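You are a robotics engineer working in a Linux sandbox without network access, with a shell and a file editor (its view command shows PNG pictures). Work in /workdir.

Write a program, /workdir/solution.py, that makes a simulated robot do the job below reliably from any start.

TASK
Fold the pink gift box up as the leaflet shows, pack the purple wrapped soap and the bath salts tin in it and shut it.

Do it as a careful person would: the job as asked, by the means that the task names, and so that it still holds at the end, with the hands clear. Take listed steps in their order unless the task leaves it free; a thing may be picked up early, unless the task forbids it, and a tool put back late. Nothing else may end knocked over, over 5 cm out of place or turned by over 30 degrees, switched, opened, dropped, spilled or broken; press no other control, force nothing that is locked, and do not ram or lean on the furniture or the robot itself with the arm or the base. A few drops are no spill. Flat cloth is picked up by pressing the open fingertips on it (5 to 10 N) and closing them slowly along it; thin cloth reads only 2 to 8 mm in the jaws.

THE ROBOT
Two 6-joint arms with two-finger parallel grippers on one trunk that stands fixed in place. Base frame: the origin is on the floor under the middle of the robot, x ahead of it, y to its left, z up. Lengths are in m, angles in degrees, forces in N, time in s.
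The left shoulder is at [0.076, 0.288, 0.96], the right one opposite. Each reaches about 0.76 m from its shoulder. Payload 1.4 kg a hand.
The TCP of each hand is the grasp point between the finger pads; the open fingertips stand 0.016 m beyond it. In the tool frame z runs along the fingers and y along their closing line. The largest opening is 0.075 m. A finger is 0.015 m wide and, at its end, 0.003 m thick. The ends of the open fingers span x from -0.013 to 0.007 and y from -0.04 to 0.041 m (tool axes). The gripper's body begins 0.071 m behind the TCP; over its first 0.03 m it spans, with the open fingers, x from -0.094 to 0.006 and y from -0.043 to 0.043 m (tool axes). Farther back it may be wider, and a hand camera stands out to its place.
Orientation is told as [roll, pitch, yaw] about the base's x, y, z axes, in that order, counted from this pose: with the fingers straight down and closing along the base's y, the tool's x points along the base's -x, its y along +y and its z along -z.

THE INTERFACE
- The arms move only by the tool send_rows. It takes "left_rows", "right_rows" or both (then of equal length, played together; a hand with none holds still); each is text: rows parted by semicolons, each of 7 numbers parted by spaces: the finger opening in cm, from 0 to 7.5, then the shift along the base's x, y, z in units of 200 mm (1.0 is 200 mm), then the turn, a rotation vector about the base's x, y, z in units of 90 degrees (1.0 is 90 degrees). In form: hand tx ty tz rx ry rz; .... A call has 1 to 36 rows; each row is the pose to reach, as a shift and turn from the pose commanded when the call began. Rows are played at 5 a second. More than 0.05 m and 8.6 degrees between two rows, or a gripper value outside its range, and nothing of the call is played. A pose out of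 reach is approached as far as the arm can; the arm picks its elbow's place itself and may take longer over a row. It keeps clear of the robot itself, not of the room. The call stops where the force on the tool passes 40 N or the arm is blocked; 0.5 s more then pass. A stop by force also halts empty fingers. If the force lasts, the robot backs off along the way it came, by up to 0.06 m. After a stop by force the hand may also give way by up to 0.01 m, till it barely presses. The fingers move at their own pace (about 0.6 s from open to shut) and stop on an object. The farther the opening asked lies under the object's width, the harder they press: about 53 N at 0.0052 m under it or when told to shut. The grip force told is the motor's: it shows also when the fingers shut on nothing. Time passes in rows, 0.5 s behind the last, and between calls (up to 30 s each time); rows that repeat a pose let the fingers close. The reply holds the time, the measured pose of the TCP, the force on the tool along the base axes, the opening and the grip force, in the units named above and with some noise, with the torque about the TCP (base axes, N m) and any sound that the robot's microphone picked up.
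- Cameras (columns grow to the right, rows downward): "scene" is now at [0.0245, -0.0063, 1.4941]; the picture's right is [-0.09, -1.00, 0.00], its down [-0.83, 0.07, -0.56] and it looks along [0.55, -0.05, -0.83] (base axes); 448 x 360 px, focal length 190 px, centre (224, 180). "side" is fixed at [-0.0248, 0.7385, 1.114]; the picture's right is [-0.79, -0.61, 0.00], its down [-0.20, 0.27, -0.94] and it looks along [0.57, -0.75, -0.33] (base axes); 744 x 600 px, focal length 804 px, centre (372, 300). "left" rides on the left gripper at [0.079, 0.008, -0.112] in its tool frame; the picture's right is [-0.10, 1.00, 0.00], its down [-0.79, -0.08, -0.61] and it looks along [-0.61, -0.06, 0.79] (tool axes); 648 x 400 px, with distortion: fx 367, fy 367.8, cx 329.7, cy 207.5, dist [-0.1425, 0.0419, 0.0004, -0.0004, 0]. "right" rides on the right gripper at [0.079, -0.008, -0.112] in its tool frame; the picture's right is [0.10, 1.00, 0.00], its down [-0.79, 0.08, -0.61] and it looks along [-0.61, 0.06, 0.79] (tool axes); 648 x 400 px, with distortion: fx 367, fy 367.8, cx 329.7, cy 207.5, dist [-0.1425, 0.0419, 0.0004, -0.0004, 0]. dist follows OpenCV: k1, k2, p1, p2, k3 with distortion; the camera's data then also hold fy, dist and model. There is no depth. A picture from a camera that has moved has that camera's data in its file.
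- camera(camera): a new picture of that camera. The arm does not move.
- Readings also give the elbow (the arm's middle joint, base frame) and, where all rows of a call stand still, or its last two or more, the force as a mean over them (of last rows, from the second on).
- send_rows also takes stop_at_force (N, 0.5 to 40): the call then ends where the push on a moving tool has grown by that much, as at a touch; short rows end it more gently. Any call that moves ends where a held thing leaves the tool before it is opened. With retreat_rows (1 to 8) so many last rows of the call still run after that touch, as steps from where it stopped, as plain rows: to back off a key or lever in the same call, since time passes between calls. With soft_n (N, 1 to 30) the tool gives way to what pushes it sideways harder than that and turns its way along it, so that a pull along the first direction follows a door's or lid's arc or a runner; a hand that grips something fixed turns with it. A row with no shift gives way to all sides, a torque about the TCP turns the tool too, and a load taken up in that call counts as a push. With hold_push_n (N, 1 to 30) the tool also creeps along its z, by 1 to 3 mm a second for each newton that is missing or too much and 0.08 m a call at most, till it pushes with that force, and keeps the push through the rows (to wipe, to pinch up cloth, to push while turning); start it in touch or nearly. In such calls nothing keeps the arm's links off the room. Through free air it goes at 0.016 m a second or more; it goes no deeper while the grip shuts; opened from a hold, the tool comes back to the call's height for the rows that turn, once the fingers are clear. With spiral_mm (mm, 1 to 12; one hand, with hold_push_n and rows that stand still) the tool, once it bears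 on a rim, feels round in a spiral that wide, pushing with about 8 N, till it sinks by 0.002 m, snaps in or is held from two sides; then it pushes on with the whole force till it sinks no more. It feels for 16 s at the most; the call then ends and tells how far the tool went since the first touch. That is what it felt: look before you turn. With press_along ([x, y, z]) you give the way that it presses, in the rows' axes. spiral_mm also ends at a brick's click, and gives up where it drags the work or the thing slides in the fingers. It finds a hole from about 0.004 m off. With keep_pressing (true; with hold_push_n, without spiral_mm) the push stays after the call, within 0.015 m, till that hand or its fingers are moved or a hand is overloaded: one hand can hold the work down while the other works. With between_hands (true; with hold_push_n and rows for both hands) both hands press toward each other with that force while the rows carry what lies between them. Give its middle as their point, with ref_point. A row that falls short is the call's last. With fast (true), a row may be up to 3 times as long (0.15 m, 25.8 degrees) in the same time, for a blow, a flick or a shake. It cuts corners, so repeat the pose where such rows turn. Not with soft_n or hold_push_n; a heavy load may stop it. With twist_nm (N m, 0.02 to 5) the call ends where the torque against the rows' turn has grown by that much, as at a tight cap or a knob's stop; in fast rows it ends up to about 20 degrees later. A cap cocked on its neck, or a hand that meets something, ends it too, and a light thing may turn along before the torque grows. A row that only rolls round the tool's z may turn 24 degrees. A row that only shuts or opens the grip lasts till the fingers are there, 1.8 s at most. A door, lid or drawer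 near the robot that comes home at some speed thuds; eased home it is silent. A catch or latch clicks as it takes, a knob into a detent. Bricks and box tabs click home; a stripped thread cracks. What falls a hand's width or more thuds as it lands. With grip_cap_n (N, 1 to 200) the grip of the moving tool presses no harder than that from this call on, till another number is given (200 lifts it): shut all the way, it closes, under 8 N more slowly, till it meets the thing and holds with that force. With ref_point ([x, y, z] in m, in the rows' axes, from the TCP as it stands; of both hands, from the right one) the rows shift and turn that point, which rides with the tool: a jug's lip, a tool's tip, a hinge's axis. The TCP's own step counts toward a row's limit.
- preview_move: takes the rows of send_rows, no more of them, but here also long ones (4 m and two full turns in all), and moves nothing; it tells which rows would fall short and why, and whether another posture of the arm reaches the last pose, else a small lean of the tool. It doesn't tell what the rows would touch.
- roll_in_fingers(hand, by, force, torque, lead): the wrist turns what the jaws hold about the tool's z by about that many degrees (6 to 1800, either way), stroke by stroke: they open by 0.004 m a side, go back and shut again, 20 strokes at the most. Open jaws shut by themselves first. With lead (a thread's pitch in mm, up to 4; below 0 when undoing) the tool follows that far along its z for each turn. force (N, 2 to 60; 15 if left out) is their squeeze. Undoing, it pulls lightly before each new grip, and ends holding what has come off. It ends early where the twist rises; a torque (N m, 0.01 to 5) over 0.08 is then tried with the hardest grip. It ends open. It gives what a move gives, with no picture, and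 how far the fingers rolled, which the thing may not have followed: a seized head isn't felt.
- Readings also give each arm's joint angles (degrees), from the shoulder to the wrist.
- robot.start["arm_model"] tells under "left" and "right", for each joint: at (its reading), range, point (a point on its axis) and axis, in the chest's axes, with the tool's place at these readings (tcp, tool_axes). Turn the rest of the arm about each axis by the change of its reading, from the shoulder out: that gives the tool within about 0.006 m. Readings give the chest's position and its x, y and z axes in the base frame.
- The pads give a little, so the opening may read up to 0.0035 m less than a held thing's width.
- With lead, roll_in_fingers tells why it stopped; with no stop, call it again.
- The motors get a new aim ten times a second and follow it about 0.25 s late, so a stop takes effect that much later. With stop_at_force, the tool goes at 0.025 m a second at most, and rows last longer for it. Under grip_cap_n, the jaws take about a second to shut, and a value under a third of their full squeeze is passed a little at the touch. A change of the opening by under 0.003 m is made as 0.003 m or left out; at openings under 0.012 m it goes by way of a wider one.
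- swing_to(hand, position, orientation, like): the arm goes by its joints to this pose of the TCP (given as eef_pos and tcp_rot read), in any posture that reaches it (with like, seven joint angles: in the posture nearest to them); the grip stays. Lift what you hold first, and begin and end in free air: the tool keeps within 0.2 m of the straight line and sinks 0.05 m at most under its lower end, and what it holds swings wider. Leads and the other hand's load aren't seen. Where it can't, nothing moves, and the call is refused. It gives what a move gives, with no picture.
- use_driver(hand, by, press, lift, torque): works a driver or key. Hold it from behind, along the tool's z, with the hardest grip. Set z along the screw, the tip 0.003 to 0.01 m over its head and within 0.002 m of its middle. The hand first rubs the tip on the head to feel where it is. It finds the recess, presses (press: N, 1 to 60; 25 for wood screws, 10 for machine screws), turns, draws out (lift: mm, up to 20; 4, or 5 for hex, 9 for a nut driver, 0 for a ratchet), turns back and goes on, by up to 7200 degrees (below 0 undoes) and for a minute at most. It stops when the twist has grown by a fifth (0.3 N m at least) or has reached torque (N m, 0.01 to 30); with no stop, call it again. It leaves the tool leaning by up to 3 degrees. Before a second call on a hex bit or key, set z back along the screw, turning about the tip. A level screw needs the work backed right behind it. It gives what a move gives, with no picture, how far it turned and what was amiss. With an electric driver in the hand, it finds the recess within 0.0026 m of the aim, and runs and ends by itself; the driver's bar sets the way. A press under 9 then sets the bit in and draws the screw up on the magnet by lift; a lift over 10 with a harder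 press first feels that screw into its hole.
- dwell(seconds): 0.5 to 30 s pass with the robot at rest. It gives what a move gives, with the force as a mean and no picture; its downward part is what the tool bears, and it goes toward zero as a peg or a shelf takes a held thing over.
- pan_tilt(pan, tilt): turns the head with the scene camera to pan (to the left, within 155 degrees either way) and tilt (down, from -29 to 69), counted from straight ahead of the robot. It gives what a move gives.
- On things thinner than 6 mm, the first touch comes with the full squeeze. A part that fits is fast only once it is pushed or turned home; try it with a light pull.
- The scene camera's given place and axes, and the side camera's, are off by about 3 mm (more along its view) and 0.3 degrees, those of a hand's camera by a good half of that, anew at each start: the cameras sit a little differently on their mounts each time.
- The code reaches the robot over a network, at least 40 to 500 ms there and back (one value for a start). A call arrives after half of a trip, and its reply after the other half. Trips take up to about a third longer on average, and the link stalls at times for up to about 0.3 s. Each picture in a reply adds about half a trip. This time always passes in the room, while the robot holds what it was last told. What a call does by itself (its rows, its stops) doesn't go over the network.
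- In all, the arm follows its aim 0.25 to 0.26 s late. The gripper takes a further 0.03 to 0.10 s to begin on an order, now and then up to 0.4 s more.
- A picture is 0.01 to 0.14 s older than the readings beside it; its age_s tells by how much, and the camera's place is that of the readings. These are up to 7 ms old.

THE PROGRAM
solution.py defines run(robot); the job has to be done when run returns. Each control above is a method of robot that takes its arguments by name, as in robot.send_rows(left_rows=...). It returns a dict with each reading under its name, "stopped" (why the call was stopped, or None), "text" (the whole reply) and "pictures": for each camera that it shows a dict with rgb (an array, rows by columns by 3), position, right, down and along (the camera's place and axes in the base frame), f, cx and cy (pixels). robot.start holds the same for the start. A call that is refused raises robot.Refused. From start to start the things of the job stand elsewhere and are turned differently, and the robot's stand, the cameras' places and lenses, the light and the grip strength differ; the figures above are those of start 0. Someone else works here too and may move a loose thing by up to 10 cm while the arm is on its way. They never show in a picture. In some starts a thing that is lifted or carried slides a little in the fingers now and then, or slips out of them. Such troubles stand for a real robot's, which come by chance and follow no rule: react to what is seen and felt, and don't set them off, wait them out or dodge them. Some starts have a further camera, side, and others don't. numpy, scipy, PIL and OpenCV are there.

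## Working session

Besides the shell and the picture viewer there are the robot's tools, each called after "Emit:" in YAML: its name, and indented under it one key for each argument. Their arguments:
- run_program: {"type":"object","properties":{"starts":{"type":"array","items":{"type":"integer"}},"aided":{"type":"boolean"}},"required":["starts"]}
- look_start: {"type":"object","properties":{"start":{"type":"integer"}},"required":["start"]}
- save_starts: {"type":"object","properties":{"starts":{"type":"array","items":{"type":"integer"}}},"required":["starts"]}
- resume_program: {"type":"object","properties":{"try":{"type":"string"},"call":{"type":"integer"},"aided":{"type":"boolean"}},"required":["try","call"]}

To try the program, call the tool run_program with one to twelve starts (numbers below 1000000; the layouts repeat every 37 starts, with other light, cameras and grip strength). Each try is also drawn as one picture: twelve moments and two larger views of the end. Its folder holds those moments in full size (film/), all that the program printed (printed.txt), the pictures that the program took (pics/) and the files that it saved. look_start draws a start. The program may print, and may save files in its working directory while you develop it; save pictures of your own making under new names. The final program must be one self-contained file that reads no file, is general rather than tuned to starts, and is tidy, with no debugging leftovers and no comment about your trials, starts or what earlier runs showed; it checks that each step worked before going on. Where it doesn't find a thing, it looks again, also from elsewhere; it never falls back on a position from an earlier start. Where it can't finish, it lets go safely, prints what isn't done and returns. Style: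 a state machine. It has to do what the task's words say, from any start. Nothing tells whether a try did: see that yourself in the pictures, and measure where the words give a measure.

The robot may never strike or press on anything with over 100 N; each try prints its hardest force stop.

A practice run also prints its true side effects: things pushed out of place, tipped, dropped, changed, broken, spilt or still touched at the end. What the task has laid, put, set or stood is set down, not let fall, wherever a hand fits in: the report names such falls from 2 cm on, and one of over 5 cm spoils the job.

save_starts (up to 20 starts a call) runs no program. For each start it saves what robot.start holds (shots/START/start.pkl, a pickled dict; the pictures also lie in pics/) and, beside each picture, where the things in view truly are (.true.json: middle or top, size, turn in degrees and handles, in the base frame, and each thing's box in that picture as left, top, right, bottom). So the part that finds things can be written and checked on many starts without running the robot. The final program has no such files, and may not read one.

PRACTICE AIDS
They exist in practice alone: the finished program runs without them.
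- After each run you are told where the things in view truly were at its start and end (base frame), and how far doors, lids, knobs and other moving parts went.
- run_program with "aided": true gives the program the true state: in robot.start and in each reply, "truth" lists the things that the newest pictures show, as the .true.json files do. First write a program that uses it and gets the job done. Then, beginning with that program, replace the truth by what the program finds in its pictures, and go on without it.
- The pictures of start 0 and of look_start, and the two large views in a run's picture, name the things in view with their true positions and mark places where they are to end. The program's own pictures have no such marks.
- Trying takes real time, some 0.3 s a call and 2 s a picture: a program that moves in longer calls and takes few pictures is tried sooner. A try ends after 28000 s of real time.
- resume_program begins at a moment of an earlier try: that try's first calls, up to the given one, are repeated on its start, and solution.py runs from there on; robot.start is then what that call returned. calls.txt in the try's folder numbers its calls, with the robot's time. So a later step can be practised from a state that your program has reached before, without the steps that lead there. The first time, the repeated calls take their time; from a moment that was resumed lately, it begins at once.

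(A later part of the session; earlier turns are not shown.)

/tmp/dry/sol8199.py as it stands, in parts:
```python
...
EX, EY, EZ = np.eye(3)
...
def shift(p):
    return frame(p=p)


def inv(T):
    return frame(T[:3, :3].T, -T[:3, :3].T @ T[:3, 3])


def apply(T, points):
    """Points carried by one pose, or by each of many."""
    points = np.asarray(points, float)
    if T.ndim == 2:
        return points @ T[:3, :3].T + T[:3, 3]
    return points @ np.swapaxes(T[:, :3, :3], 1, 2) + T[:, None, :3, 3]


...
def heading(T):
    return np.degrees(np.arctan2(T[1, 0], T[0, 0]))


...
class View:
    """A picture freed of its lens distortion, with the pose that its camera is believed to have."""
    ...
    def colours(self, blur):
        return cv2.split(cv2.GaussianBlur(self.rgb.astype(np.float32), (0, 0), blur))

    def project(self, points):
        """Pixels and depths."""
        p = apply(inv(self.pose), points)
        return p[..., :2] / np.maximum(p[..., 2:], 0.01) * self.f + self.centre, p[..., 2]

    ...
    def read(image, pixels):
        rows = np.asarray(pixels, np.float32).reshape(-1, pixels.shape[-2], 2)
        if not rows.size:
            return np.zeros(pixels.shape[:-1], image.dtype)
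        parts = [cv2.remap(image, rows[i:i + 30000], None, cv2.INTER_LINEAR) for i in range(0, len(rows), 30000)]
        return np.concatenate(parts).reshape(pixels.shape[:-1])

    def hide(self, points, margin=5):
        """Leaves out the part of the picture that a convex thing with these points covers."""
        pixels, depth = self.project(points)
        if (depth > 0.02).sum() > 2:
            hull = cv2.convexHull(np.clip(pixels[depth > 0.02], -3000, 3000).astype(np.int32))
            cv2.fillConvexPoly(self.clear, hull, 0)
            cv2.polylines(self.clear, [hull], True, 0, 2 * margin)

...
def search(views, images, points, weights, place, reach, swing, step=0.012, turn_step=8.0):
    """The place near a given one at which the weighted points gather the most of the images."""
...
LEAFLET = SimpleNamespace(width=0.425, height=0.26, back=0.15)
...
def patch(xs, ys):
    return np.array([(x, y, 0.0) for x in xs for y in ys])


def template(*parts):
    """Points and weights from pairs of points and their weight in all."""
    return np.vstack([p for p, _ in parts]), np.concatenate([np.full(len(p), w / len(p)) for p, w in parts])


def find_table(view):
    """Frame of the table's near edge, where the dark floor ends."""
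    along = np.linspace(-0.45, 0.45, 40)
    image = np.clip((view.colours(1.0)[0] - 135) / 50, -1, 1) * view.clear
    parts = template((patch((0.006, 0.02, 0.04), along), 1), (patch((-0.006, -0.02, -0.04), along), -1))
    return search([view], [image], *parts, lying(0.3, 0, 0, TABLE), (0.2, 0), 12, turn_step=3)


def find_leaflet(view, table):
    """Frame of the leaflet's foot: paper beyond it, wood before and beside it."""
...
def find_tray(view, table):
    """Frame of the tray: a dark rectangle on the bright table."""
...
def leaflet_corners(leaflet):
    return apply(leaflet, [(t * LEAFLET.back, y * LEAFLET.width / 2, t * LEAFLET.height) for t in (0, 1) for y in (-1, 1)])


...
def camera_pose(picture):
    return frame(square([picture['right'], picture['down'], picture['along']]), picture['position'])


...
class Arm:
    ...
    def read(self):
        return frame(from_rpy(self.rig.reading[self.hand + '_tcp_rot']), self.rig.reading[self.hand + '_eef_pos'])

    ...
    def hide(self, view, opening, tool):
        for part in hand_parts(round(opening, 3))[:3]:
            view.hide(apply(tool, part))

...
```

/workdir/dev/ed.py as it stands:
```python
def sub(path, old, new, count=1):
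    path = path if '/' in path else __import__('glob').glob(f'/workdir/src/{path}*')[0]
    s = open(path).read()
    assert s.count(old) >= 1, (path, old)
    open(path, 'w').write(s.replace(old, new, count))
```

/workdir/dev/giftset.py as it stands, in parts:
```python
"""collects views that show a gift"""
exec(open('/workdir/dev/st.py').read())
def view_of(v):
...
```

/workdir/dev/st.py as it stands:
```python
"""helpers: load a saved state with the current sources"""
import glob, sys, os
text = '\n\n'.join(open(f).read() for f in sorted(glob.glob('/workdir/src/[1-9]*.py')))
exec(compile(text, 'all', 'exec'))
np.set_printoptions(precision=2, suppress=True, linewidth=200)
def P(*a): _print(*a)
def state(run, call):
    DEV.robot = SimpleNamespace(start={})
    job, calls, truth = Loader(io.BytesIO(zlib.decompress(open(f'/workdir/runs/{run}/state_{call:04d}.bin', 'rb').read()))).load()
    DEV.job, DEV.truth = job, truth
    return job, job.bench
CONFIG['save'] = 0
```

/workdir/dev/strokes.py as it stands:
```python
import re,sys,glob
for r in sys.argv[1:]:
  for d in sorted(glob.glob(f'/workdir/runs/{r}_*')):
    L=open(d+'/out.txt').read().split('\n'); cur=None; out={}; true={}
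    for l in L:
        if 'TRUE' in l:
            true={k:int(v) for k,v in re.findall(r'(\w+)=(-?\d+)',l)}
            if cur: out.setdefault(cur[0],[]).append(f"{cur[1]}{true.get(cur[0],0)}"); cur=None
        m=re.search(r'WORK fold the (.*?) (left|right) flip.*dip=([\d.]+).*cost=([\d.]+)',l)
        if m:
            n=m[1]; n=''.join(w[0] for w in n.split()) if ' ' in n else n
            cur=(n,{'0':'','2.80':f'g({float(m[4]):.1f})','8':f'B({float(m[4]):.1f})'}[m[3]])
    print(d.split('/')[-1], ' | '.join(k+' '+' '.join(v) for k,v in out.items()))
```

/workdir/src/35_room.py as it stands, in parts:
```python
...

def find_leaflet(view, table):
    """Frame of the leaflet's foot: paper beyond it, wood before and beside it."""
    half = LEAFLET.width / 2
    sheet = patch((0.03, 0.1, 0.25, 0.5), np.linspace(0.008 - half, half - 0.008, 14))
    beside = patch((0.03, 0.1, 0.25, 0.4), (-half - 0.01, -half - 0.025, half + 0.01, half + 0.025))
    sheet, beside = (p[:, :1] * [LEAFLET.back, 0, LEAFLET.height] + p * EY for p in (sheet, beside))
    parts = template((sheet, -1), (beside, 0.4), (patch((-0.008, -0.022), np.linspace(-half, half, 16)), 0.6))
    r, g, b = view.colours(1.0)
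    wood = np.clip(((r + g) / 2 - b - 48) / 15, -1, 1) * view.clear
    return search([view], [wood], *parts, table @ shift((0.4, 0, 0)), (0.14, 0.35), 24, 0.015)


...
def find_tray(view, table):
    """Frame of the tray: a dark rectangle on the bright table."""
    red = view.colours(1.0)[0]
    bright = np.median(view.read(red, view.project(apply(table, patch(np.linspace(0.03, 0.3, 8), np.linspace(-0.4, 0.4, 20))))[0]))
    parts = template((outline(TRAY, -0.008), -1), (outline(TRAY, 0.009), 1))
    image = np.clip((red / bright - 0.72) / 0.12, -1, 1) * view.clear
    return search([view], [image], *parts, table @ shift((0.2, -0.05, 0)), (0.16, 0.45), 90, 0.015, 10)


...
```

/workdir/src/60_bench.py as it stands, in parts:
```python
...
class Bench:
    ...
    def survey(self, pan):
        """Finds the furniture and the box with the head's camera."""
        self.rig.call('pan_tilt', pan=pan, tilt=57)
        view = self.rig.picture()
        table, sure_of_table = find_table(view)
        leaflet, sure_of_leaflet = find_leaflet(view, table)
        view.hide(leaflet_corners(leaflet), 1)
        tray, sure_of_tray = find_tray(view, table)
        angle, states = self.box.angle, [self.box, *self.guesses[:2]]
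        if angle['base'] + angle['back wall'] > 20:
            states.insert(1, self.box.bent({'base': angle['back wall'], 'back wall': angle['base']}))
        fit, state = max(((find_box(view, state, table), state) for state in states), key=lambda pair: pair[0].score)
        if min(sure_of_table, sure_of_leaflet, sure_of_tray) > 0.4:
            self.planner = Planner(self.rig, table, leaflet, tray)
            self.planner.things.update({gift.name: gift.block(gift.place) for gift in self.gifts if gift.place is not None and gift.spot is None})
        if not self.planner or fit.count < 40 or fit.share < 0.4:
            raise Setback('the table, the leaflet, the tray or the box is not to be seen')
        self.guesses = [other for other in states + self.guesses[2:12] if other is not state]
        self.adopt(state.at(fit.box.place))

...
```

```bash
cd /workdir; export OMP_NUM_THREADS=1 OPENBLAS_NUM_THREADS=1; cat > /tmp/col.py <<'E'
exec(open('/workdir/dev/st.py').read())
import json
def load(path):
    d = json.load(open(path + '.json')); d['rgb'] = cv2.imread(path + '.png')[..., ::-1].copy(); return d
names = sorted(glob.glob('/workdir/shots/*/pics/000_scene.png')) + ['/workdir/runs/106_start61/pics/004_scene.png']
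rows=[]
for n in names:
    pic = load(n[:-4]); view = View(pic, camera_pose(pic))
    table, a = find_table(view)
    px = view.project(apply(table, patch(np.linspace(0.03, 0.3, 8), np.linspace(-0.4, 0.4, 20))))[0]
    c = view.colours(1.0)
    wood = [np.median(view.read(x, px)) for x in c]
    px = view.project(apply(table, patch(np.linspace(-0.1, -0.02, 4), np.linspace(-0.4, 0.4, 20))))[0]
    floor = [np.median(view.read(x, px)) for x in c]
    leaflet, b = find_leaflet(view, table)
    half = LEAFLET.width / 2
    sheet = patch((0.03, 0.1, 0.25, 0.5), np.linspace(0.008 - half, half - 0.008, 14))
    sheet = sheet[:, :1] * [LEAFLET.back, 0, LEAFLET.height] + sheet * EY
    paper = [np.median(view.read(x, view.project(apply(leaflet, sheet))[0])) for x in c]
    rows.append([a,b,*wood,*floor,*paper, np.log(paper[2]/paper[0])-np.log(wood[2]/wood[0])])
rows=np.array(rows)
P('table leaflet | wood rgb | floor rgb | paper rgb | logdiff')
for q in (0,5,50,95,100): P(q, np.percentile(rows,q,axis=0))
P(rows[-1])
P([(names[i].split('/')[-3], round(rows[i,1],2)) for i in np.argsort(rows[:,1])[:6]])
E
python3 /tmp/col.py
```

```text
table leaflet | wood rgb | floor rgb | paper rgb | logdiff
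0 [  0.67   0.3  181.56 157.85 123.77  17.84  15.64   8.54 112.    91.93  76.25  -0.15]
5 [  0.72   0.42 202.51 169.85 131.31  25.25  20.05  17.45 172.37 126.47 116.78  -0.02]
50 [  0.87   0.59 231.53 198.97 161.67  56.56  51.22  46.71 215.39 192.36 171.62   0.11]
95 [  0.99   0.91 252.91 236.9  198.13 109.28 102.38  94.77 249.06 233.94 208.21   0.22]
100 [  1.     0.96 253.51 246.7  214.26 122.9  115.46 111.91 250.6  241.29 226.63   0.37]
[  0.92   0.3  200.35 207.34 188.62  71.96  81.52  86.63 188.95 204.5  205.41   0.14]
[('106_start61', np.float64(0.3)), ('5001', np.float64(0.38)), ('5016', np.float64(0.4)), ('1', np.float64(0.41)), ('32', np.float64(0.42)), ('10', np.float64(0.42))]
```

View /workdir/runs/106_start61/pics/004_scene.png

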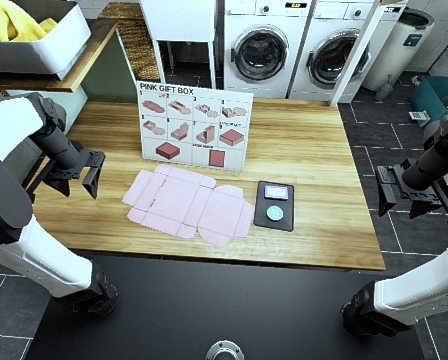

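```bash
cd /workdir; export OMP_NUM_THREADS=1 OPENBLAS_NUM_THREADS=1; cat > /tmp/col2.py <<'E'
exec(open('/workdir/dev/st.py').read())
import json
def load(path):
    d = json.load(open(path + '.json')); d['rgb'] = cv2.imread(path + '.png')[..., ::-1].copy(); return d
names = sorted(glob.glob('/workdir/shots/*/pics/000_scene.png')) + ['/workdir/runs/106_start61/pics/004_scene.png']
def leaf(view, table, off, soft, q):
    half = LEAFLET.width / 2
    sheet = patch((0.03, 0.1, 0.25, 0.5), np.linspace(0.008 - half, half - 0.008, 14))
    beside = patch((0.03, 0.1, 0.25, 0.4), (-half - 0.01, -half - 0.025, half + 0.01, half + 0.025))
    sheet, beside = (p[:, :1] * [LEAFLET.back, 0, LEAFLET.height] + p * EY for p in (sheet, beside))
    parts = template((sheet, -1), (beside, 0.4), (patch((-0.008, -0.022), np.linspace(-half, half, 16)), 0.6))
    r, g, b = view.colours(1.0)
    yellow = (g - b) / (g + b + 20)
    px = view.project(apply(table, patch(np.linspace(0.03, 0.3, 8), np.linspace(-0.5, 0.5, 24))))[0]
    usual = np.percentile(view.read(yellow, px), q)
    wood = np.clip((yellow - usual + off) / soft, -1, 1) * view.clear
    return search([view], [wood], *parts, table @ shift((0.4, 0, 0)), (0.14, 0.35), 24, 0.015)
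views=[]
for n in names:
    pic = load(n[:-4]); view = View(pic, camera_pose(pic))
    k = int(n.split('/')[-3].replace('106_start','')) % 37
    views.append((k, view, find_table(view)[0]))
for name, f in [('old', find_leaflet)] + [(f'{o} {s} {q}', lambda v,t,o=o,s=s,q=q: leaf(v,t,o,s,q)) for o,s,q in ((0.04,0.02,65),(0.055,0.02,65),(0.07,0.02,65))]:
    res=[(k,)+f(v,t) for k,v,t in views]
    conf=np.array([r[2] for r in res]); dev=[]
    for k in range(37):
        p=np.array([np.r_[r[1][:2,3]*1000, heading(r[1])] for r in res if r[0]==k]); dev.append(np.ptp(p,axis=0))
    dev=np.array(dev)
    P(name, 'conf', np.percentile(conf,(0,5,50)), 'spread med', np.median(dev,0), 'p90', np.percentile(dev,90,axis=0), 'max', dev.max(0))
E
python3 /tmp/col2.py
```

```text
old conf [0.3  0.42 0.59] spread med [11.    6.67  1.22] p90 [21.55 58.6  10.78] max [ 48.67 329.33  27.56]
0.04 0.02 65 conf [0.45 0.52 0.73] spread med [7.   7.99 1.67] p90 [17.46 25.07  3.91] max [ 18.01 120.99  11.33]
0.055 0.02 65 conf [0.46 0.52 0.75] spread med [9.33 8.67 1.22] p90 [18.   49.79  3.44] max [ 23.   148.99   6.78]
0.07 0.02 65 conf [0.23 0.38 0.72] spread med [ 9.67 12.99  2.33] p90 [ 24.07 111.59   9.62] max [199.   585.99  37.89]
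```

```bash
cd /workdir; export OMP_NUM_THREADS=1 OPENBLAS_NUM_THREADS=1; cat > /tmp/col3.py <<'E'
exec(open('/tmp/col2.py').read().split("for name, f in")[0])
res=[(k,)+leaf(v,t,0.045,0.02,65) for k,v,t in views]
dev=[]
for k in range(37):
    p=np.array([np.r_[r[1][:2,3]*1000, heading(r[1])] for r in res if r[0]==k]); dev.append(np.ptp(p,axis=0)[1])
tiles=[]
for k in np.argsort(dev)[::-1][:3]:
    row=[]
    for (kk,v,t),r in zip(views,res):
        if kk==k and len(row)<3:
            im=v.rgb.copy(); px=v.project(leaflet_corners(r[1]))[0][[0,1,3,2]]
            cv2.polylines(im,[px.astype(np.int32)],True,(255,0,0),1); row.append(im[:260,40:400]); P(k, r[1][:2,3], r[2])
    while len(row)<3: row.append(row[0]*0)
    tiles.append(np.hstack(row))
cv2.imwrite('/workdir/view/a.png', np.vstack(tiles)[...,::-1]); P(sorted(np.round(dev))[-8:])
E
python3 /tmp/col3.py
```

```text
8 [0.58 0.25] 0.5600408238358796
8 [0.58 0.18] 0.5369445720288372
8 [0.57 0.14] 0.5764355354210629
17 [0.6 0.1] 0.7744695105722974
17 [0.59 0.22] 0.5291102160034437
17 [0.58 0.2 ] 0.6643544006859884
13 [0.64 0.17] 0.6501255525276066
13 [0.64 0.14] 0.6836017228396876
13 [0.64 0.18] 0.7324249646327061
[np.float64(15.0), np.float64(16.0), np.float64(16.0), np.float64(18.0), np.float64(39.0), np.float64(40.0), np.float64(113.0), np.float64(114.0)]
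```

View /workdir/view/a.png

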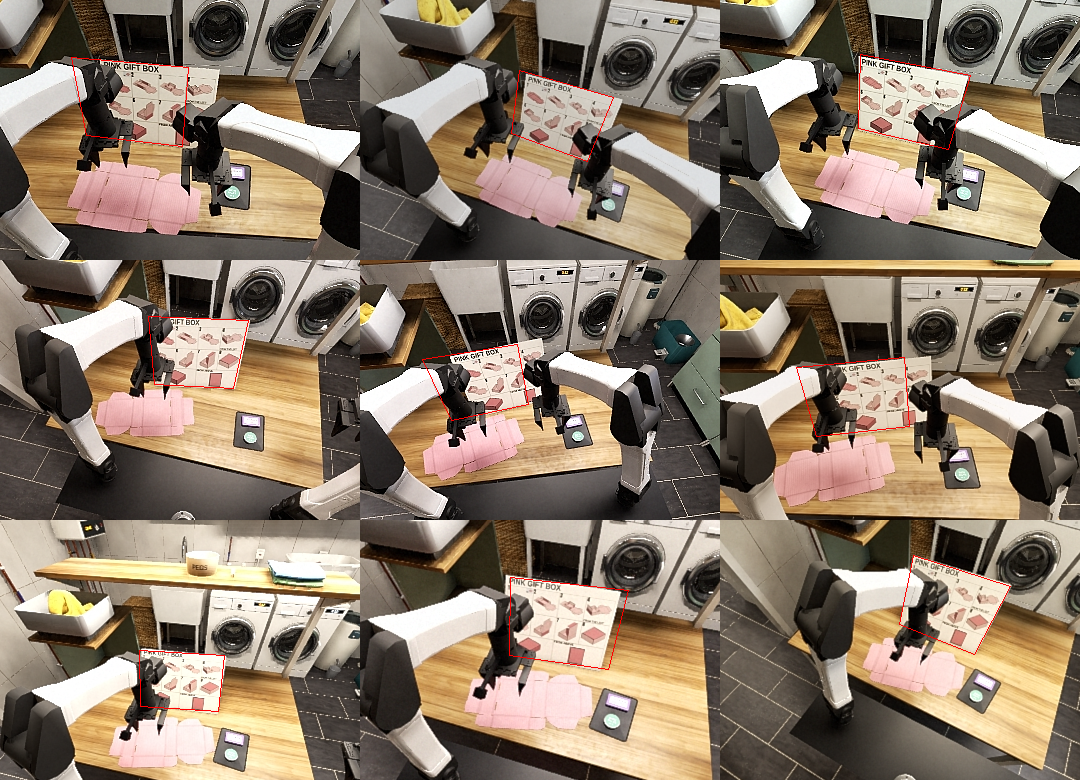

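```bash
cd /workdir; export OMP_NUM_THREADS=1 OPENBLAS_NUM_THREADS=1; cp -r src /tmp/src_106; python3 - <<'E'
exec(open('/workdir/dev/ed.py').read())
sub('35', """    r, g, b = view.colours(1.0)
    wood = np.clip(((r + g) / 2 - b - 48) / 15, -1, 1) * view.clear
""", """    _, g, b = view.colours(1.0)
    yellow = (g - b) / (g + b + 20)
    wood = np.clip((yellow - usual(view, yellow, table) + 0.045) / 0.02, -1, 1) * view.clear
""")
sub('35', """def find_leaflet(view, table):""", """def usual(view, image, table):
    \"\"\"The value that an image has on the bare wood of the table.\"\"\"
    points = apply(table, patch(np.linspace(0.03, 0.3, 8), np.linspace(-0.5, 0.5, 24)))
    return np.percentile(view.read(image, view.project(points)[0]), 60)


def find_leaflet(view, table):""")
sub('35', """    bright = np.median(view.read(red, view.project(apply(table, patch(np.linspace(0.03, 0.3, 8), np.linspace(-0.4, 0.4, 20))))[0]))
""", "")
sub('35', "red / bright - 0.72", "red / usual(view, red, table) - 0.7")
sub('60', "sure_of_tray) > 0.4", "sure_of_tray) > 0.3")
E
cat > /tmp/col4.py <<'E'
exec(open('/workdir/dev/st.py').read())
import json
def load(path):
    d = json.load(open(path + '.json')); d['rgb'] = cv2.imread(path + '.png')[..., ::-1].copy(); return d
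seen={}
for n in sorted(glob.glob('/workdir/runs/*/pics/004_scene.png')): seen[n.split('/')[-3].split('start')[1]]=n
rows=[]
for k,n in seen.items():
    pic = load(n[:-4]); view = View(pic, camera_pose(pic))
    table, a = find_table(view); leaflet, b = find_leaflet(view, table); view.hide(leaflet_corners(leaflet), 1); tray, c = find_tray(view, table)
    rows.append((int(k),a,b,c,*(inv(table)@leaflet)[:2,3],heading(leaflet)))
rows=np.array(rows); P(len(rows)); P(np.percentile(rows,(0,5,50,100),axis=0)); P(rows[np.argsort(rows[:,2])[:3]]); P(rows[rows[:,0]%37==24])
E
python3 /tmp/col4.py
```

```text
44
[[  0.     0.66   0.58   0.66   0.35  -0.05 -16.89]
 [  2.15   0.72   0.89   0.9    0.36   0.02 -12.23]
 [ 21.5    0.89   0.99   0.97   0.39   0.11  -3.72]
 [ 70.     1.     1.     1.     0.41   0.23  13.33]]
[[ 10.     0.98   0.58   0.99   0.36   0.12  -3.56]
 [ 27.     0.78   0.88   0.95   0.41   0.23 -16.89]
 [ 22.     1.     0.89   1.     0.39   0.03  -5.89]]
[[24.    0.87  0.94  0.96  0.37  0.18 -7.11]
 [61.    0.92  0.95  1.    0.37  0.18 -7.11]]
```

```bash
cd /workdir; python3 dev/shuts.py 106 | cut -c1-200; python3 dev/shuts.py 106_start45 full | cut -c1-220 | head -70
```

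```text
106_start2  0 @599 r 39/0/63 w99,95 | m-5,6 b3 90/65/63 | 6 m-1,5 b6 86/75/119 | m-1,-3 b6 90/76/124 END bw=88 lid=94 flap=86
106_start23 0 @628 l 39/5/62 w99,97 | m-4,3 b-4 90/61/62 | 5 m2,1 b0 85/71/110 | m2,-4 b1 90/76/114 END bw=88 lid=92 flap=88
106_start25 0 @536 r 40/0/62 w94,91 | m-6,6 b0 90/63/62 | 6 m0,4 b3 85/72/116 | m1,-3 b3 90/75/122 END bw=88 lid=93 flap=87
106_start36 0 @564 r 39/0/63 w91,90 | m-5,7 b1 90/66/63 | 11 m-3,6 b9 86/76/84 | m-4,-9 b9 90/70/92 END bw=51 lid=44 flap=64
106_start36 1 @595 r 51/44/64 w91,89 | m-7,9 b1 89/70/64 | 7 m-3,7 b4 86/75/119 | m0,-3 b0 90/75/132 END bw=88 lid=93 flap=87
106_start40 0 @578 r 40/0/64 w95,81 | m6,-28 b-9 91/41/64 | 20 m3,1 b-102 56/22/66 | m-9,12 b-102 55/22/66 END bw=48 lid=20 flap=66
106_start40 1 @630 r 47/20/66 w95,78 | m3,-33 b-8 91/41/66 | 20 m6,4 b-101 57/21/62 | m-4,12 b-101 56/22/62 END bw=48 lid=21 flap=62
106_start40 2 @679 r 46/20/62 w95,75 | m4,-28 b-11 91/41/62 | 20 m4,2 b-107 56/22/66 | m-7,13 b-107 54/22/66 END bw=48 lid=21 flap=66
106_start40 3 @729 r 47/20/66 w95,74 | m6,-34 b-10 91/41/66 | 20 m7,0 b-135 48/18/66 | m-3,11 b-135 47/18/66 END bw=47 lid=18 flap=66
106_start44 0 @585 r 40/0/67 w96,98 | m-4,5 b0 90/62/67 | 7 m4,1 b0 85/70/114 | m5,-4 b0 90/74/118 END bw=88 lid=94 flap=86
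106_start45 0 @720 l 39/0/65 w98,92 | m-4,4 b-6 90/68/65 | 14 m2,5 b0 86/80/70 | m-1,-2 b1 88/85/53 END bw=50 lid=51 flap=43
106_start45 1 @763 l 50/51/43 w98,92 | m-3,-19 b-35 64/60/43 | 16 m14,-15 b-48 69/57/40 | m18,-26 b-55 73/56/40 END bw=52 lid=53 flap=40
106_start45 2 @801 l 52/53/40 w98,85 | m-3,-19 b-34 65/60/40 | 15 m13,-15 b-46 70/57/32 | m20,-26 b-58 73/56/31 END bw=52 lid=53 flap=30
106_start45 3 @839 l 52/53/30 w98,85 | m-5,-19 b-31 65/60/30 | 17 m13,-16 b-45 69/57/30 | m16,-27 b-53 72/57/30 END bw=52 lid=53 flap=30
106_start48 0 @646 r 17/0/61 w89,88 | m-2,-46 b-7 37/77/97 | 13 m12,-30 b-31 34/79/121 | m-4,1 b-36 11/93/131 END bw=15 lid=54 flap=81
106_start48 1 @687 r 15/54/81 w89,86 | m-15,-25 b-40 42/74/81 | 9 m3,-3 b-75 37/77/81 | m-12,15 b-89 32/78/81 
106_start70 0 @572 r 40/0/61 w99,92 | m-5,6 b2 90/65/61 | 8 m-1,4 b4 86/72/128 | m-1,-2 b4 90/75/128 END bw=88 lid=92 flap=88
106_start45 0 @720 l 39/0/65 w98,92
   do:312 w p0,0 m-1,2 b0 39/0/65
   do:314 H p0,0 m1,1 b0 39/0/65
   do:316 H p-1,-2 m-4,4 b-6 90/68/65
   do:317 w p0,0 m-1,2 b-6 90/68/65
   bend:293 w p0,0 m2,-5 b-7 88/73/66    bend:293 H p-1,-2 m0,4 b-7 88/73/66
   bend:293 w p1,-2 m-1,5 b-5 87/78/66    bend:293 H p-1,-2 m-1,5 b-5 87/78/66
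   bend:293 w p1,0 m-1,2 b-5 86/78/66    bend:293 H p-1,-2 m1,5 b-5 86/78/66
   bend:293 w p1,0 m-2,-1 b-5 86/77/66    bend:293 H p-1,-2 m1,5 b-5 86/77/66
   bend:293 w p1,0 m-2,-2 b-5 86/78/66    bend:293 H p-1,-2 m1,5 b-5 86/78/66
   bend:293 w p2,0 m-2,-2 b-2 86/79/70    bend:293 H p-2,-2 m3,5 b-2 86/79/70
   bend:293 w p4,1 m1,-4 b-2 86/78/73    bend:293 H p-3,-2 m2,5 b-2 86/78/73
   bend:293 w p4,-1 m1,-4 b-2 86/79/73    bend:293 H p-3,-2 m2,5 b-2 86/79/73
   bend:293 w p3,-2 m1,-4 b-2 86/79/73    bend:293 H p-3,-2 m2,5 b-2 86/79/73
   bend:293 w p3,-3 m1,-1 b-2 86/79/71    bend:293 H p-3,-2 m2,5 b-2 86/79/71
   bend:293 w p4,-2 m6,-2 b-1 86/80/71    bend:293 H p-4,-2 m2,5 b-1 86/80/71
   bend:293 w p4,-3 m6,-2 b0 86/80/71    bend:293 H p-4,-2 m2,5 b0 86/80/71
   bend:293 w p5,-3 m6,-2 b0 86/80/70    bend:293 H p-4,-2 m2,5 b0 86/80/70
   bend:293 w p6,-3 m4,-1 b0 86/80/70    bend:293 H p-5,-2 m2,5 b0 86/80/70
   do:320 w p6,-3 m3,3 b1 88/85/53
   do:320 H p-5,-2 m-1,-2 b1 88/85/53
   sink:300 H p-5,-4 m-1,-2 b1 88/85/53
   sink:300 H p-5,-4 m-2,-1 b1 88/85/53
   sink:300 H p-5,-6 m-2,0 b1 88/85/51
   sink:300 H p-5,-6 m-2,2 b1 87/87/42
   do:329 w p0,0 m-2,4 b1 88/88/37
   do:329 H p-1,-6 m-2,3 b1 88/88/37
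   do:330 H p-1,-2 m2,-9 b0 90/86/36
   sink:300 H p-1,-4 m1,-8 b0 90/86/36
   sink:300 H p-1,-4 m1,-7 b0 90/86/36
   sink:300 H p-1,-6 m1,-7 b0 90/86/36
   sink:300 H p-1,-6 m1,-7 b0 90/86/35
   sink:300 H p-1,-8 m1,-6 b0 90/86/34
   sink:300 H p-1,-8 m1,-6 b0 90/86/32
   sink:300 H p-1,-10 m1,-5 b0 90/86/29
   do:333 H p0,0 m1,0 b-1 90/73/36
END bw=50 lid=51 flap=43
106_start45 1 @763 l 50/51/43 w98,92
   do:312 w p0,0 m1,1 b1 50/51/43
   do:314 H p0,0 m-1,2 b1 50/51/43
   do:316 H p-1,-2 m-3,-19 b-35 64/60/43
   do:317 w p0,0 m-1,3 b-44 66/59/43
   bend:293 w p0,-1 m0,4 b-48 66/59/43    bend:293 H p-1,-2 m13,-17 b-48 66/59/43
   bend:293 w p0,1 m-1,-3 b-48 66/59/41    bend:293 H p-1,-2 m13,-17 b-48 66/59/41
   bend:293 w p0,0 m-4,1 b-48 67/59/41    bend:293 H p-1,-2 m13,-17 b-48 67/59/41
   bend:293 w p1,0 m-5,3 b-48 67/58/41    bend:293 H p-1,-2 m14,-17 b-48 67/58/41
   bend:293 w p1,1 m-4,2 b-48 67/58/41    bend:293 H p-1,-2 m14,-17 b-48 67/58/41
   bend:293 w p0,1 m-3,-2 b-48 67/58/41    bend:293 H p-1,-2 m14,-17 b-48 67/58/41
   bend:293 w p0,1 m-2,-1 b-48 67/58/41    bend:293 H p0,-2 m14,-16 b-48 67/58/41
   bend:293 w p1,0 m-4,0 b-48 67/58/41    bend:293 H p-1,-2 m14,-17 b-48 67/58/41
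   bend:293 w p0,0 m-4,0 b-48 68/58/41    bend:293 H p-1,-2 m14,-17 b-48 68/58/41
   bend:293 w p1,0 m-4,-2 b-48 68/58/41    bend:293 H p-1,-2 m14,-17 b-48 68/58/41
   bend:293 w p0,0 m-4,0 b-48 68/58/41    bend:293 H p-1,-2 m14,-17 b-48 68/58/41
   bend:293 w p0,0 m-3,1 b-48 68/58/41    bend:293 H p0,-2 m14,-16 b-48 68/58/41
   bend:293 w p0,0 m-2,0 b-48 68/58/41    bend:293 H p-1,-2 m14,-16 b-48 68/58/41
   bend:293 w p0,1 m-3,-5 b-48 69/57/40    bend:293 H p-1,-2 m14,-16 b-48 69/57/40
   bend:293 w p0,0 m-2,-3 b-48 69/57/40    bend:293 H p-1,-2 m14,-15 b-48 69/57/40
   bend:293 w p0,-1 m0,-1 b-48 69/57/40    bend:293 H p0,-2 m14,-15 b-48 69/57/40
   do:320 w p0,-1 m0,5 b-55 73/56/40
   do:320 H p0,-2 m18,-26 b-55 73/56/40
   sink:300 H p0,-4 m17,-29 b-55 74/56/40
   sink:300 H p0,-4 m17,-28 b-55 74/56/40
   sink:300 H p0,-6 m17,-27 b-55 75/56/40
   sink:300 H p0,-6 m18,-27 b-55 75/56/40
   sink:300 H p0,-8 m16,-25 b-55 76/55/40
   do:326 w p0,0 m-1,5 b-55 67/56/40
   do:326 H p0,0 m-1,4 b-55 67/56/40
   do:327 H p0,0 m1,-1 b-55 67/53/40
END bw=52 lid=53 flap=40
106_start45 2 @801 l 52/53/40 w98,85
```

```bash
cd /workdir; python3 dev/strokes.py 106 | grep -i "wing\|lw\|rw" | cut -c1-230 | head -60; sed -n '/class Shut/,/def pushing/p' /tmp/src_105/75_pack.py
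```

```text
106_start18 ls g(0.9)0 g(1.0)16 36 81 | rs g(0.6)7 g(0.6)28 50 81 | lw B(0.1)23 47 96
106_start2 rs B(0.1)22 39 81 | ls B(0.1)24 37 79 | lw B(0.1)27 53 99 | rw B(0.2)29 57 95 | flap B(0.1)20 B(0.1)49 63
106_start23 ls B(0.1)20 34 59 83 | rs B(0.3)21 31 56 82 | rw B(0.1)20 34 53 97 | lw B(0.1)22 35 57 99 99 | flap B(0.1)20 B(0.2)47 62
106_start25 rs B(0.5)21 32 69 81 | ls B(0.1)23 37 79 | lw B(0.1)22 46 95 | rw B(0.1)20 34 91 | flap B(0.1)21 B(0.2)44 62
106_start36 ls B(0.6)23 34 81 | rs B(0.2)15 B(0.2)28 41 75 81 | lw B(0.1)13 B(0.1)38 91 | rw B(0.1)16 B(0.4)45 90 | flap B(0.3)18 B(0.2)35 63
106_start40 rs g(0.6)15 g(0.1)34 81 | ls B(0.3)23 36 76 | lw B(0.5)19 B(0.5)48 95 | rw B(0.1)21 35 81 | flap B(0.2)19 B(0.2)40 64
106_start44 ls B(0.1)23 36 77 | rs B(0.1)22 36 76 | lw B(0.0)20 B(0.1)47 96 | rw B(0.1)20 36 74 99 | flap B(0.2)20 B(0.3)42 67
106_start45 rs g(0.6)16 g(0.2)27 38 72 82 | ls g(0.6)8 29 42 79 | lw B(0.3)21 36 57 99 | rw g(0.5)0 g(0.5)0 g(0.7)19 40 93 | flap B(0.3)17 B(0.2)28 28 28 28 27 28 28 25 41 65
106_start48 ls B(0.1)19 B(0.2)36 80 | rs B(0.1)22 32 60 82 | lw B(0.1)20 38 90 | rw B(0.5)20 35 88 | flap B(0.2)22 49 61
106_start57 rs B(0.2)14 B(0.3)31 66 81 | ls B(0.2)15 B(0.2)30 81 | lw B(0.0)21 34 88 | rw B(0.2)21 g(0.2)33 86 | flap B(0.2)20 38 54
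106_start70 rs B(0.1)23 34 78 83 | ls B(0.2)22 46 77 | lw B(0.0)23 48 84 99 99 | rw B(0.1)20 32 92 | flap B(0.1)21 B(0.2)44 61
class Shut:
    """One hand swings the lid over, while the other keeps the box from sliding and then tucks the flap in."""
    label, PATIENCE = 'shut the lid', 8
    # Angles of the back wall and the lid, the place on the lid that is pushed (mm), and the hand's lean.
    # The trailing finger goes down well behind the back wall, and then comes forward to back it.
    SWING = [(72, 18, 110, 35), (84, 28, 92, 35), (90, 40, 68, 35), (90, 53, 54, 35), (90, 66, 52, 35),
             (90, 66, 63, 35), (90, 73, 65, 30), (90, 80, 66, 26), (90, 90, 66, 21)]

    @staticmethod
    def state(box, wall, lid, flap=None):
        return box.bent({'back wall': wall, 'lid': lid, 'flap': box.angle['flap'] if flap is None else flap})

    def swing(self, box):
        """States of the box, with the place of the leading fingertip and the lean of its hand."""
        wall, lid = box.angle['back wall'], box.angle['lid']
        if lid > 25:
            first = [(box, box.behind('lid', 0, 190, off), 35) for off in (45, 12, -2)]
        else:
            half = self.state(box, max(wall, (wall + 72) / 2), max(lid, (lid + 18) / 2))
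            first = [(state, state.point(0, 255.6, -1.5, 'lid') + box.place[:3, :3] @ [0, off, -0.015], 35)
                     for state, off in ((box, 0.04), (box, 0.01), (half, 0.008))]
        states = [self.state(box, max(w, wall), max(a, min(lid, 63))) for w, a, _, _ in self.SWING]
        places = np.array([y for _, _, y, _ in self.SWING])
        if lid > 25:
            # A lid that has been bent before does not take the back wall along, so the trailing finger has to.
            places = np.minimum(places, 67) + 5 * (np.arange(len(places)) == 5)
        return first + [(state, state.behind('lid', 0, 122.7 + y, -2), row[3]) for state, y, row in zip(states, places, self.SWING)]

    @staticmethod
    def pushing(box, o, point, lean):
```

```bash
cd /workdir; grep -n "WORK\|CARRY\|Setback" runs/106_start40/out.txt | cut -c1-170 | sed -n 14,45p
```

```text
205:[192 t575 c39] == WORK fold the right back ear left flip=-1 tilt=-85.00 y=-3.00 cost=0.08 | right side=left side flip=1 tilt=20.00 y=25.00 cost=0.14
222:[211 t634 c40] == WORK roll the front wall in right flip=1 tilt=-30 y=-15 cost=0.69 | left side=right side flip=-1 tilt=20.00 y=20.00 cost=0.10
287:[281 t768 c56] == WORK click the front wall home left flip=1 tilt=0 y=0 cost=0.03
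315:[311 t831 c79] == CARRY for fold the back wall up left side=left side flip=1 tilt=-0.00 y=-0.00 cost=0.00 -> 454,81,721 yaw 29.1 fw=9
326:[322 t875 c84] == WORK fold the back wall up right cost=0.21 | left cost=0.04
338:[335 t940 c86] == WORK fold the left wing left flip=1 tilt=0 y=-12 dip=8 most=20 behind=20.60 cost=0.46
351:[347 t978 c87] == WORK fold the left wing left flip=1 tilt=0 y=-12 dip=8 most=28 behind=22.61 cost=0.48
365:[359 t1016 c88] == WORK fold the left wing left flip=1 tilt=0 y=0 dip=0 most=28 behind=34.71 cost=0.16
377:[371 t1064 c105] == CARRY for fold the right wing left side=right side flip=-1 tilt=-1.49 y=0.00 cost=0.01 -> 405,304,770 yaw 163.9 ba
391:[389 t1133 c111] == WORK fold the right wing left flip=-1 tilt=0 y=0 dip=8 most=20 behind=20.60 cost=0.10
407:[403 t1172 c112] == WORK fold the right wing left flip=-1 tilt=0 y=0 dip=0 most=36 behind=23.10 cost=0.15
421:[414 t1201 c113] == WORK fold the right wing left flip=-1 tilt=0 y=0 dip=0 most=28 behind=28.14 cost=0.14
436:[428 t1249 c122] == CARRY for fold the flap left side=left side flip=1 tilt=0.55 y=-0.00 cost=0.00 -> 502,305,769 yaw 103.0 ba
446:[437 t1281 c122] == WORK fold the flap left flip=1 tilt=0 y=0 dip=8 most=20 behind=21.60 cost=0.21
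462:[452 t1321 c126] == WORK fold the flap left flip=1 tilt=0 y=0 dip=8 most=20 behind=23.45 cost=0.21
477:[467 t1374 c129] == WORK fold the flap left flip=1 tilt=0 y=0 dip=0 most=20 behind=30.50 cost=0.05
491:[478 t1415 c134] == CARRY for stand the box on its base left side=right side flip=-1 tilt=-0.38 y=0.00 cost=0.00 -> 503,296,768 yaw 132.1 ba
502:[488 t1440 c135] == WORK stand the box on its base left side=right side flip=-1 tilt=-15.00 y=0.00 cost=0.21
515:[504 t1486 c149] == CARRY for pack the purple wrapped soap left side=right side flip=-1 tilt=0.00 y=0.00 cost=0.00 -> 396,110,721 yaw 161.7 fw
528:[518 t1530 c158] == WORK pack the purple wrapped soap right roll=0 lean=-12 cant=6 cost=1.34 hand=right half=1 end=-90
545:[545 t1614 c166] == CARRY for pack the bath salts tin left side=right side flip=-1 tilt=0.00 y=0.00 cost=0.00 -> 400,159,721 yaw 161.1 fw
556:[557 t1649 c167] == WORK pack the bath salts tin left roll=0 lean=-25 cant=0 cost=0.23 hand=left half=-1.00 end=180
572:[578 t1708 c175] == WORK shut the lid left cost=0.15 | right flip=1 tilt=0 y=0 cost=0.04
631:[619 t1822 c196] == CARRY for shut the lid left side=right side flip=-1 tilt=-20.00 y=0.00 cost=0.10 -> 425,217,721 yaw 178.0 fw
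642:[630 t1861 c197] == WORK shut the lid left cost=0.14 | right flip=1 tilt=-15 y=0 cost=0.13
700:[670 t1977 c216] == CARRY for shut the lid left side=right side flip=-1 tilt=-20.00 y=0.00 cost=0.10 -> 428,202,721 yaw 174.2 fw
710:[679 t2008 c217] == WORK shut the lid left cost=0.14 | right flip=1 tilt=-15 y=0 cost=0.13
763:[711 t2069 c218] PRINT Setback: the flap does not go in
770:[719 t2098 c240] == CARRY for shut the lid left side=right side flip=-1 tilt=-20.00 y=0.00 cost=0.10 -> 418,233,722 yaw 173.2 fw
781:[729 t2131 c241] == WORK shut the lid left cost=0.15 | right flip=1 tilt=-15 y=0 cost=0.15
841:[773 t2276 c286] == CARRY for shut the lid left side=left side flip=1 tilt=20.00 y=-0.00 cost=0.10 -> 369,254,722 yaw -175.2 f
851:[783 t2322 c288] == WORK shut the lid left cost=0.14 | right flip=1 tilt=-15 y=0 cost=0.20
```

```bash
cd /workdir; sed -n 421,436p runs/106_start40/out.txt | cut -c1-260; echo; sed -n 489,515p runs/106_start40/out.txt | grep -n "look\|TRUE" | cut -c1-260; echo; grep -n "WORK fold the flap" runs/106_start45/out.txt | cut -c1-150
```

```text
[414 t1201 c113] == WORK fold the right wing left flip=-1 tilt=0 y=0 dip=0 most=28 behind=28.14 cost=0.14
[416 t1208 c113]   glance n 74/91 share 0.81 score 4099 missed [] view [-0.3  0.3  0.4  0.2  0.1  0.3] box 0,0
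[417 t1209 c113]     pin_:759 l miss 1,0,1 w74  F 0,0,2 
[418 t1212 c113]     pin_:762 l miss 2,-3,3 w74 p 4,-1,-23 F -4,1,23 
[418 t1212 c113]    down    a= 35.1 lean   0.3 w 73.9 g 0.1 pin -28,-2,-2 out 46,-2,-2 card -7,-1,1 F 4,0,23 cmd 41
[419 t1214 c113]     sque:776 l miss -4,0,3 w48 p 4,-1,-23 F -2,0,17 rw=62
[419 t1214 c113]    seize   a= 61.7 lean  -0.3 w 48.5 g 2.3 pin -28,-2,-1 out 21,-1,-2 card -7,-1,1 F 2,1,17 cmd 38
[420 t1220 c113]     do:791 l miss 3,-3,0 w11 p 4,-1,-23 F -4,1,22 rw=141
[420 t1220 c113]    top 166 a=141.1 lean  29.0 w 10.9 g 18.3 pin -25,-2,2 out -15,-2,7 card -7,-1,1 F 4,0,22 cmd 80
[422 t1239 c113]     do:801 l miss -1,-1,-1 w74  F 0,0,-1 rw=81
[424 t1243 c113]   explain 1 n 109/135 share 0.81 score 3923 missed [] | 413,294,769 yaw 163.0 base=42 fw=89 wt=86 iw=93 rs=88 rfe=90 rbe=90 rw=98 ls=89 lfe=90 lbe=90 lw=96
[426 t1246 c114]   explain 2 n 263/310 share 0.85 score 7959 missed [] | 413,293,768 yaw 163.2 base=41 fw=89 wt=86 iw=93 rs=88 rfe=90 rbe=90 rw=98 ls=89 lfe=90 lbe=89 lw=96
[428 t1249 c115]   explain 3 n 383/442 share 0.87 score 12063 missed [] | 414,293,769 yaw 163.0 base=41 fw=90 wt=86 iw=93 rs=88 rfe=90 rbe=90 rw=118 ls=89 lfe=90 lbe=89 lw=95
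[428 t1249 c115] SEEN  414,293,769 yaw 163.0 base=41 fw=90 wt=86 iw=93 rs=89 rfe=90 rbe=90 rw=118 ls=89 lfe=90 lbe=89 lw=95
[428 t1249 c115] TRUE  417,292,769 yaw 163.0 tilt 41 fw=90 wt=82 iw=97 bw=41 rs=89 rfe=90 rbe=90 rw=81 ls=89 lfe=90 lbe=90 lw=95
[428 t1249 c122] == CARRY for fold the flap left side=left side flip=1 tilt=0.55 y=-0.00 cost=0.00 -> 502,305,769 yaw 103.0 ba

2:[478 t1415 c130] TRUE  504,303,768 yaw 102.0 tilt 41 fw=90 wt=82 iw=97 bw=41 flap=64 rs=89 rfe=90 rbe=90 rw=81 ls=89 lfe=90 lbe=90 lw=95
13:[488 t1440 c134] TRUE  507,296,768 yaw 132.0 tilt 41 fw=90 wt=82 iw=97 bw=41 flap=64 rs=90 rfe=90 rbe=90 rw=81 ls=89 lfe=90 lbe=90 lw=95
24:[499 t1470 c140] TRUE  520,308,721 yaw 131.0 tilt 0 fw=90 wt=82 iw=97 bw=40 flap=64 rs=89 rfe=90 rbe=90 rw=81 ls=89 lfe=90 lbe=90 lw=95

539:[510 t1653 c273] == WORK fold the flap left flip=-1 tilt=0 y=0 dip=8 most=28 behind=21.60 cost=0.26
554:[520 t1675 c273] == WORK fold the flap left flip=-1 tilt=0 y=0 dip=8 most=20 behind=22.53 cost=0.17
568:[532 t1700 c274] == WORK fold the flap left flip=-1 tilt=0 y=0 dip=0 most=28 behind=24.94 cost=0.35
583:[542 t1721 c274] == WORK fold the flap left flip=-1 tilt=0 y=0 dip=0 most=20 behind=25.63 cost=0.20
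598:[553 t1741 c275] == WORK fold the flap left flip=-1 tilt=0 y=0 dip=0 most=20 behind=25.83 cost=0.21
613:[564 t1761 c276] == WORK fold the flap left flip=-1 tilt=0 y=0 dip=0 most=20 behind=25.18 cost=0.33
627:[576 t1787 c276] == WORK fold the flap left flip=-1 tilt=0 y=0 dip=0 most=20 behind=26.51 cost=0.12
642:[586 t1809 c277] == WORK fold the flap left flip=-1 tilt=0 y=0 dip=0 most=20 behind=25.15 cost=0.50
668:[609 t1864 c287] == WORK fold the flap left flip=1 tilt=0 y=-24 dip=0 most=20 behind=25.08 cost=0.39
690:[629 t1929 c299] == WORK fold the flap left flip=1 tilt=0 y=-24 dip=0 most=36 behind=24.54 cost=0.44
704:[639 t1956 c299] == WORK fold the flap left flip=-1 tilt=0 y=0 dip=0 most=20 behind=29.86 cost=0.02
```

```bash
cd /workdir; export OMP_NUM_THREADS=1 OPENBLAS_NUM_THREADS=1; cat dev/show.py; ls runs/106_start40 | grep "042[0-9]\|_42[0-9]"; python3 dev/show.py 106_start40 428
```

```text
"""show.py RUN CALL kind : overlay of the fit on the views"""
exec(open('/workdir/dev/lib.py').read())
def load(run, call, kind='look'):
    d = pickle.load(open(glob.glob(f'/workdir/runs/{run}/v_{int(call):04d}_{kind}.pkl')[0], 'rb'))
    views = []
    for v in d['views']:
        u = View.__new__(View); u.pose, u.f, u.centre, u.size = v['pose'], v['f'], v['centre'], v['size']
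        u.clear = cv2.imdecode(v['clear'], 0); u.rgb = np.ascontiguousarray(cv2.imdecode(v['jpg'], 1)[..., ::-1])
        r, g, b = u.colours(0.7); white, dark, purple = np.maximum(b - 205, 0), np.maximum(60 - r, 0), np.maximum(b - r - 20, 0)
        u.pink = np.clip(r + b - 2 * g + 0.8 * white - 0.5 * dark - 6 * purple, -25, 70); views.append(u)
    return d, views
if __name__ == '__main__':
    ims = []
    for spec in sys.argv[2:]:
        call, _, kind = spec.partition(':')
        d, views = load(sys.argv[1], call, kind or 'look')
        for v, p in zip(views, d['fit'][2]): v.pose = p
        ims += [overlay(v, Box(*d['fit'][:2])) for v in views]
    sheet(ims, min(2, len(ims)), 1400 if len(ims) > 1 else 800)
my_0424_left.jpg
my_0426_left.jpg
my_0428_left.jpg
state_0428.bin
v_0424_look.pkl
v_0426_look.pkl
v_0428_look.pkl
```

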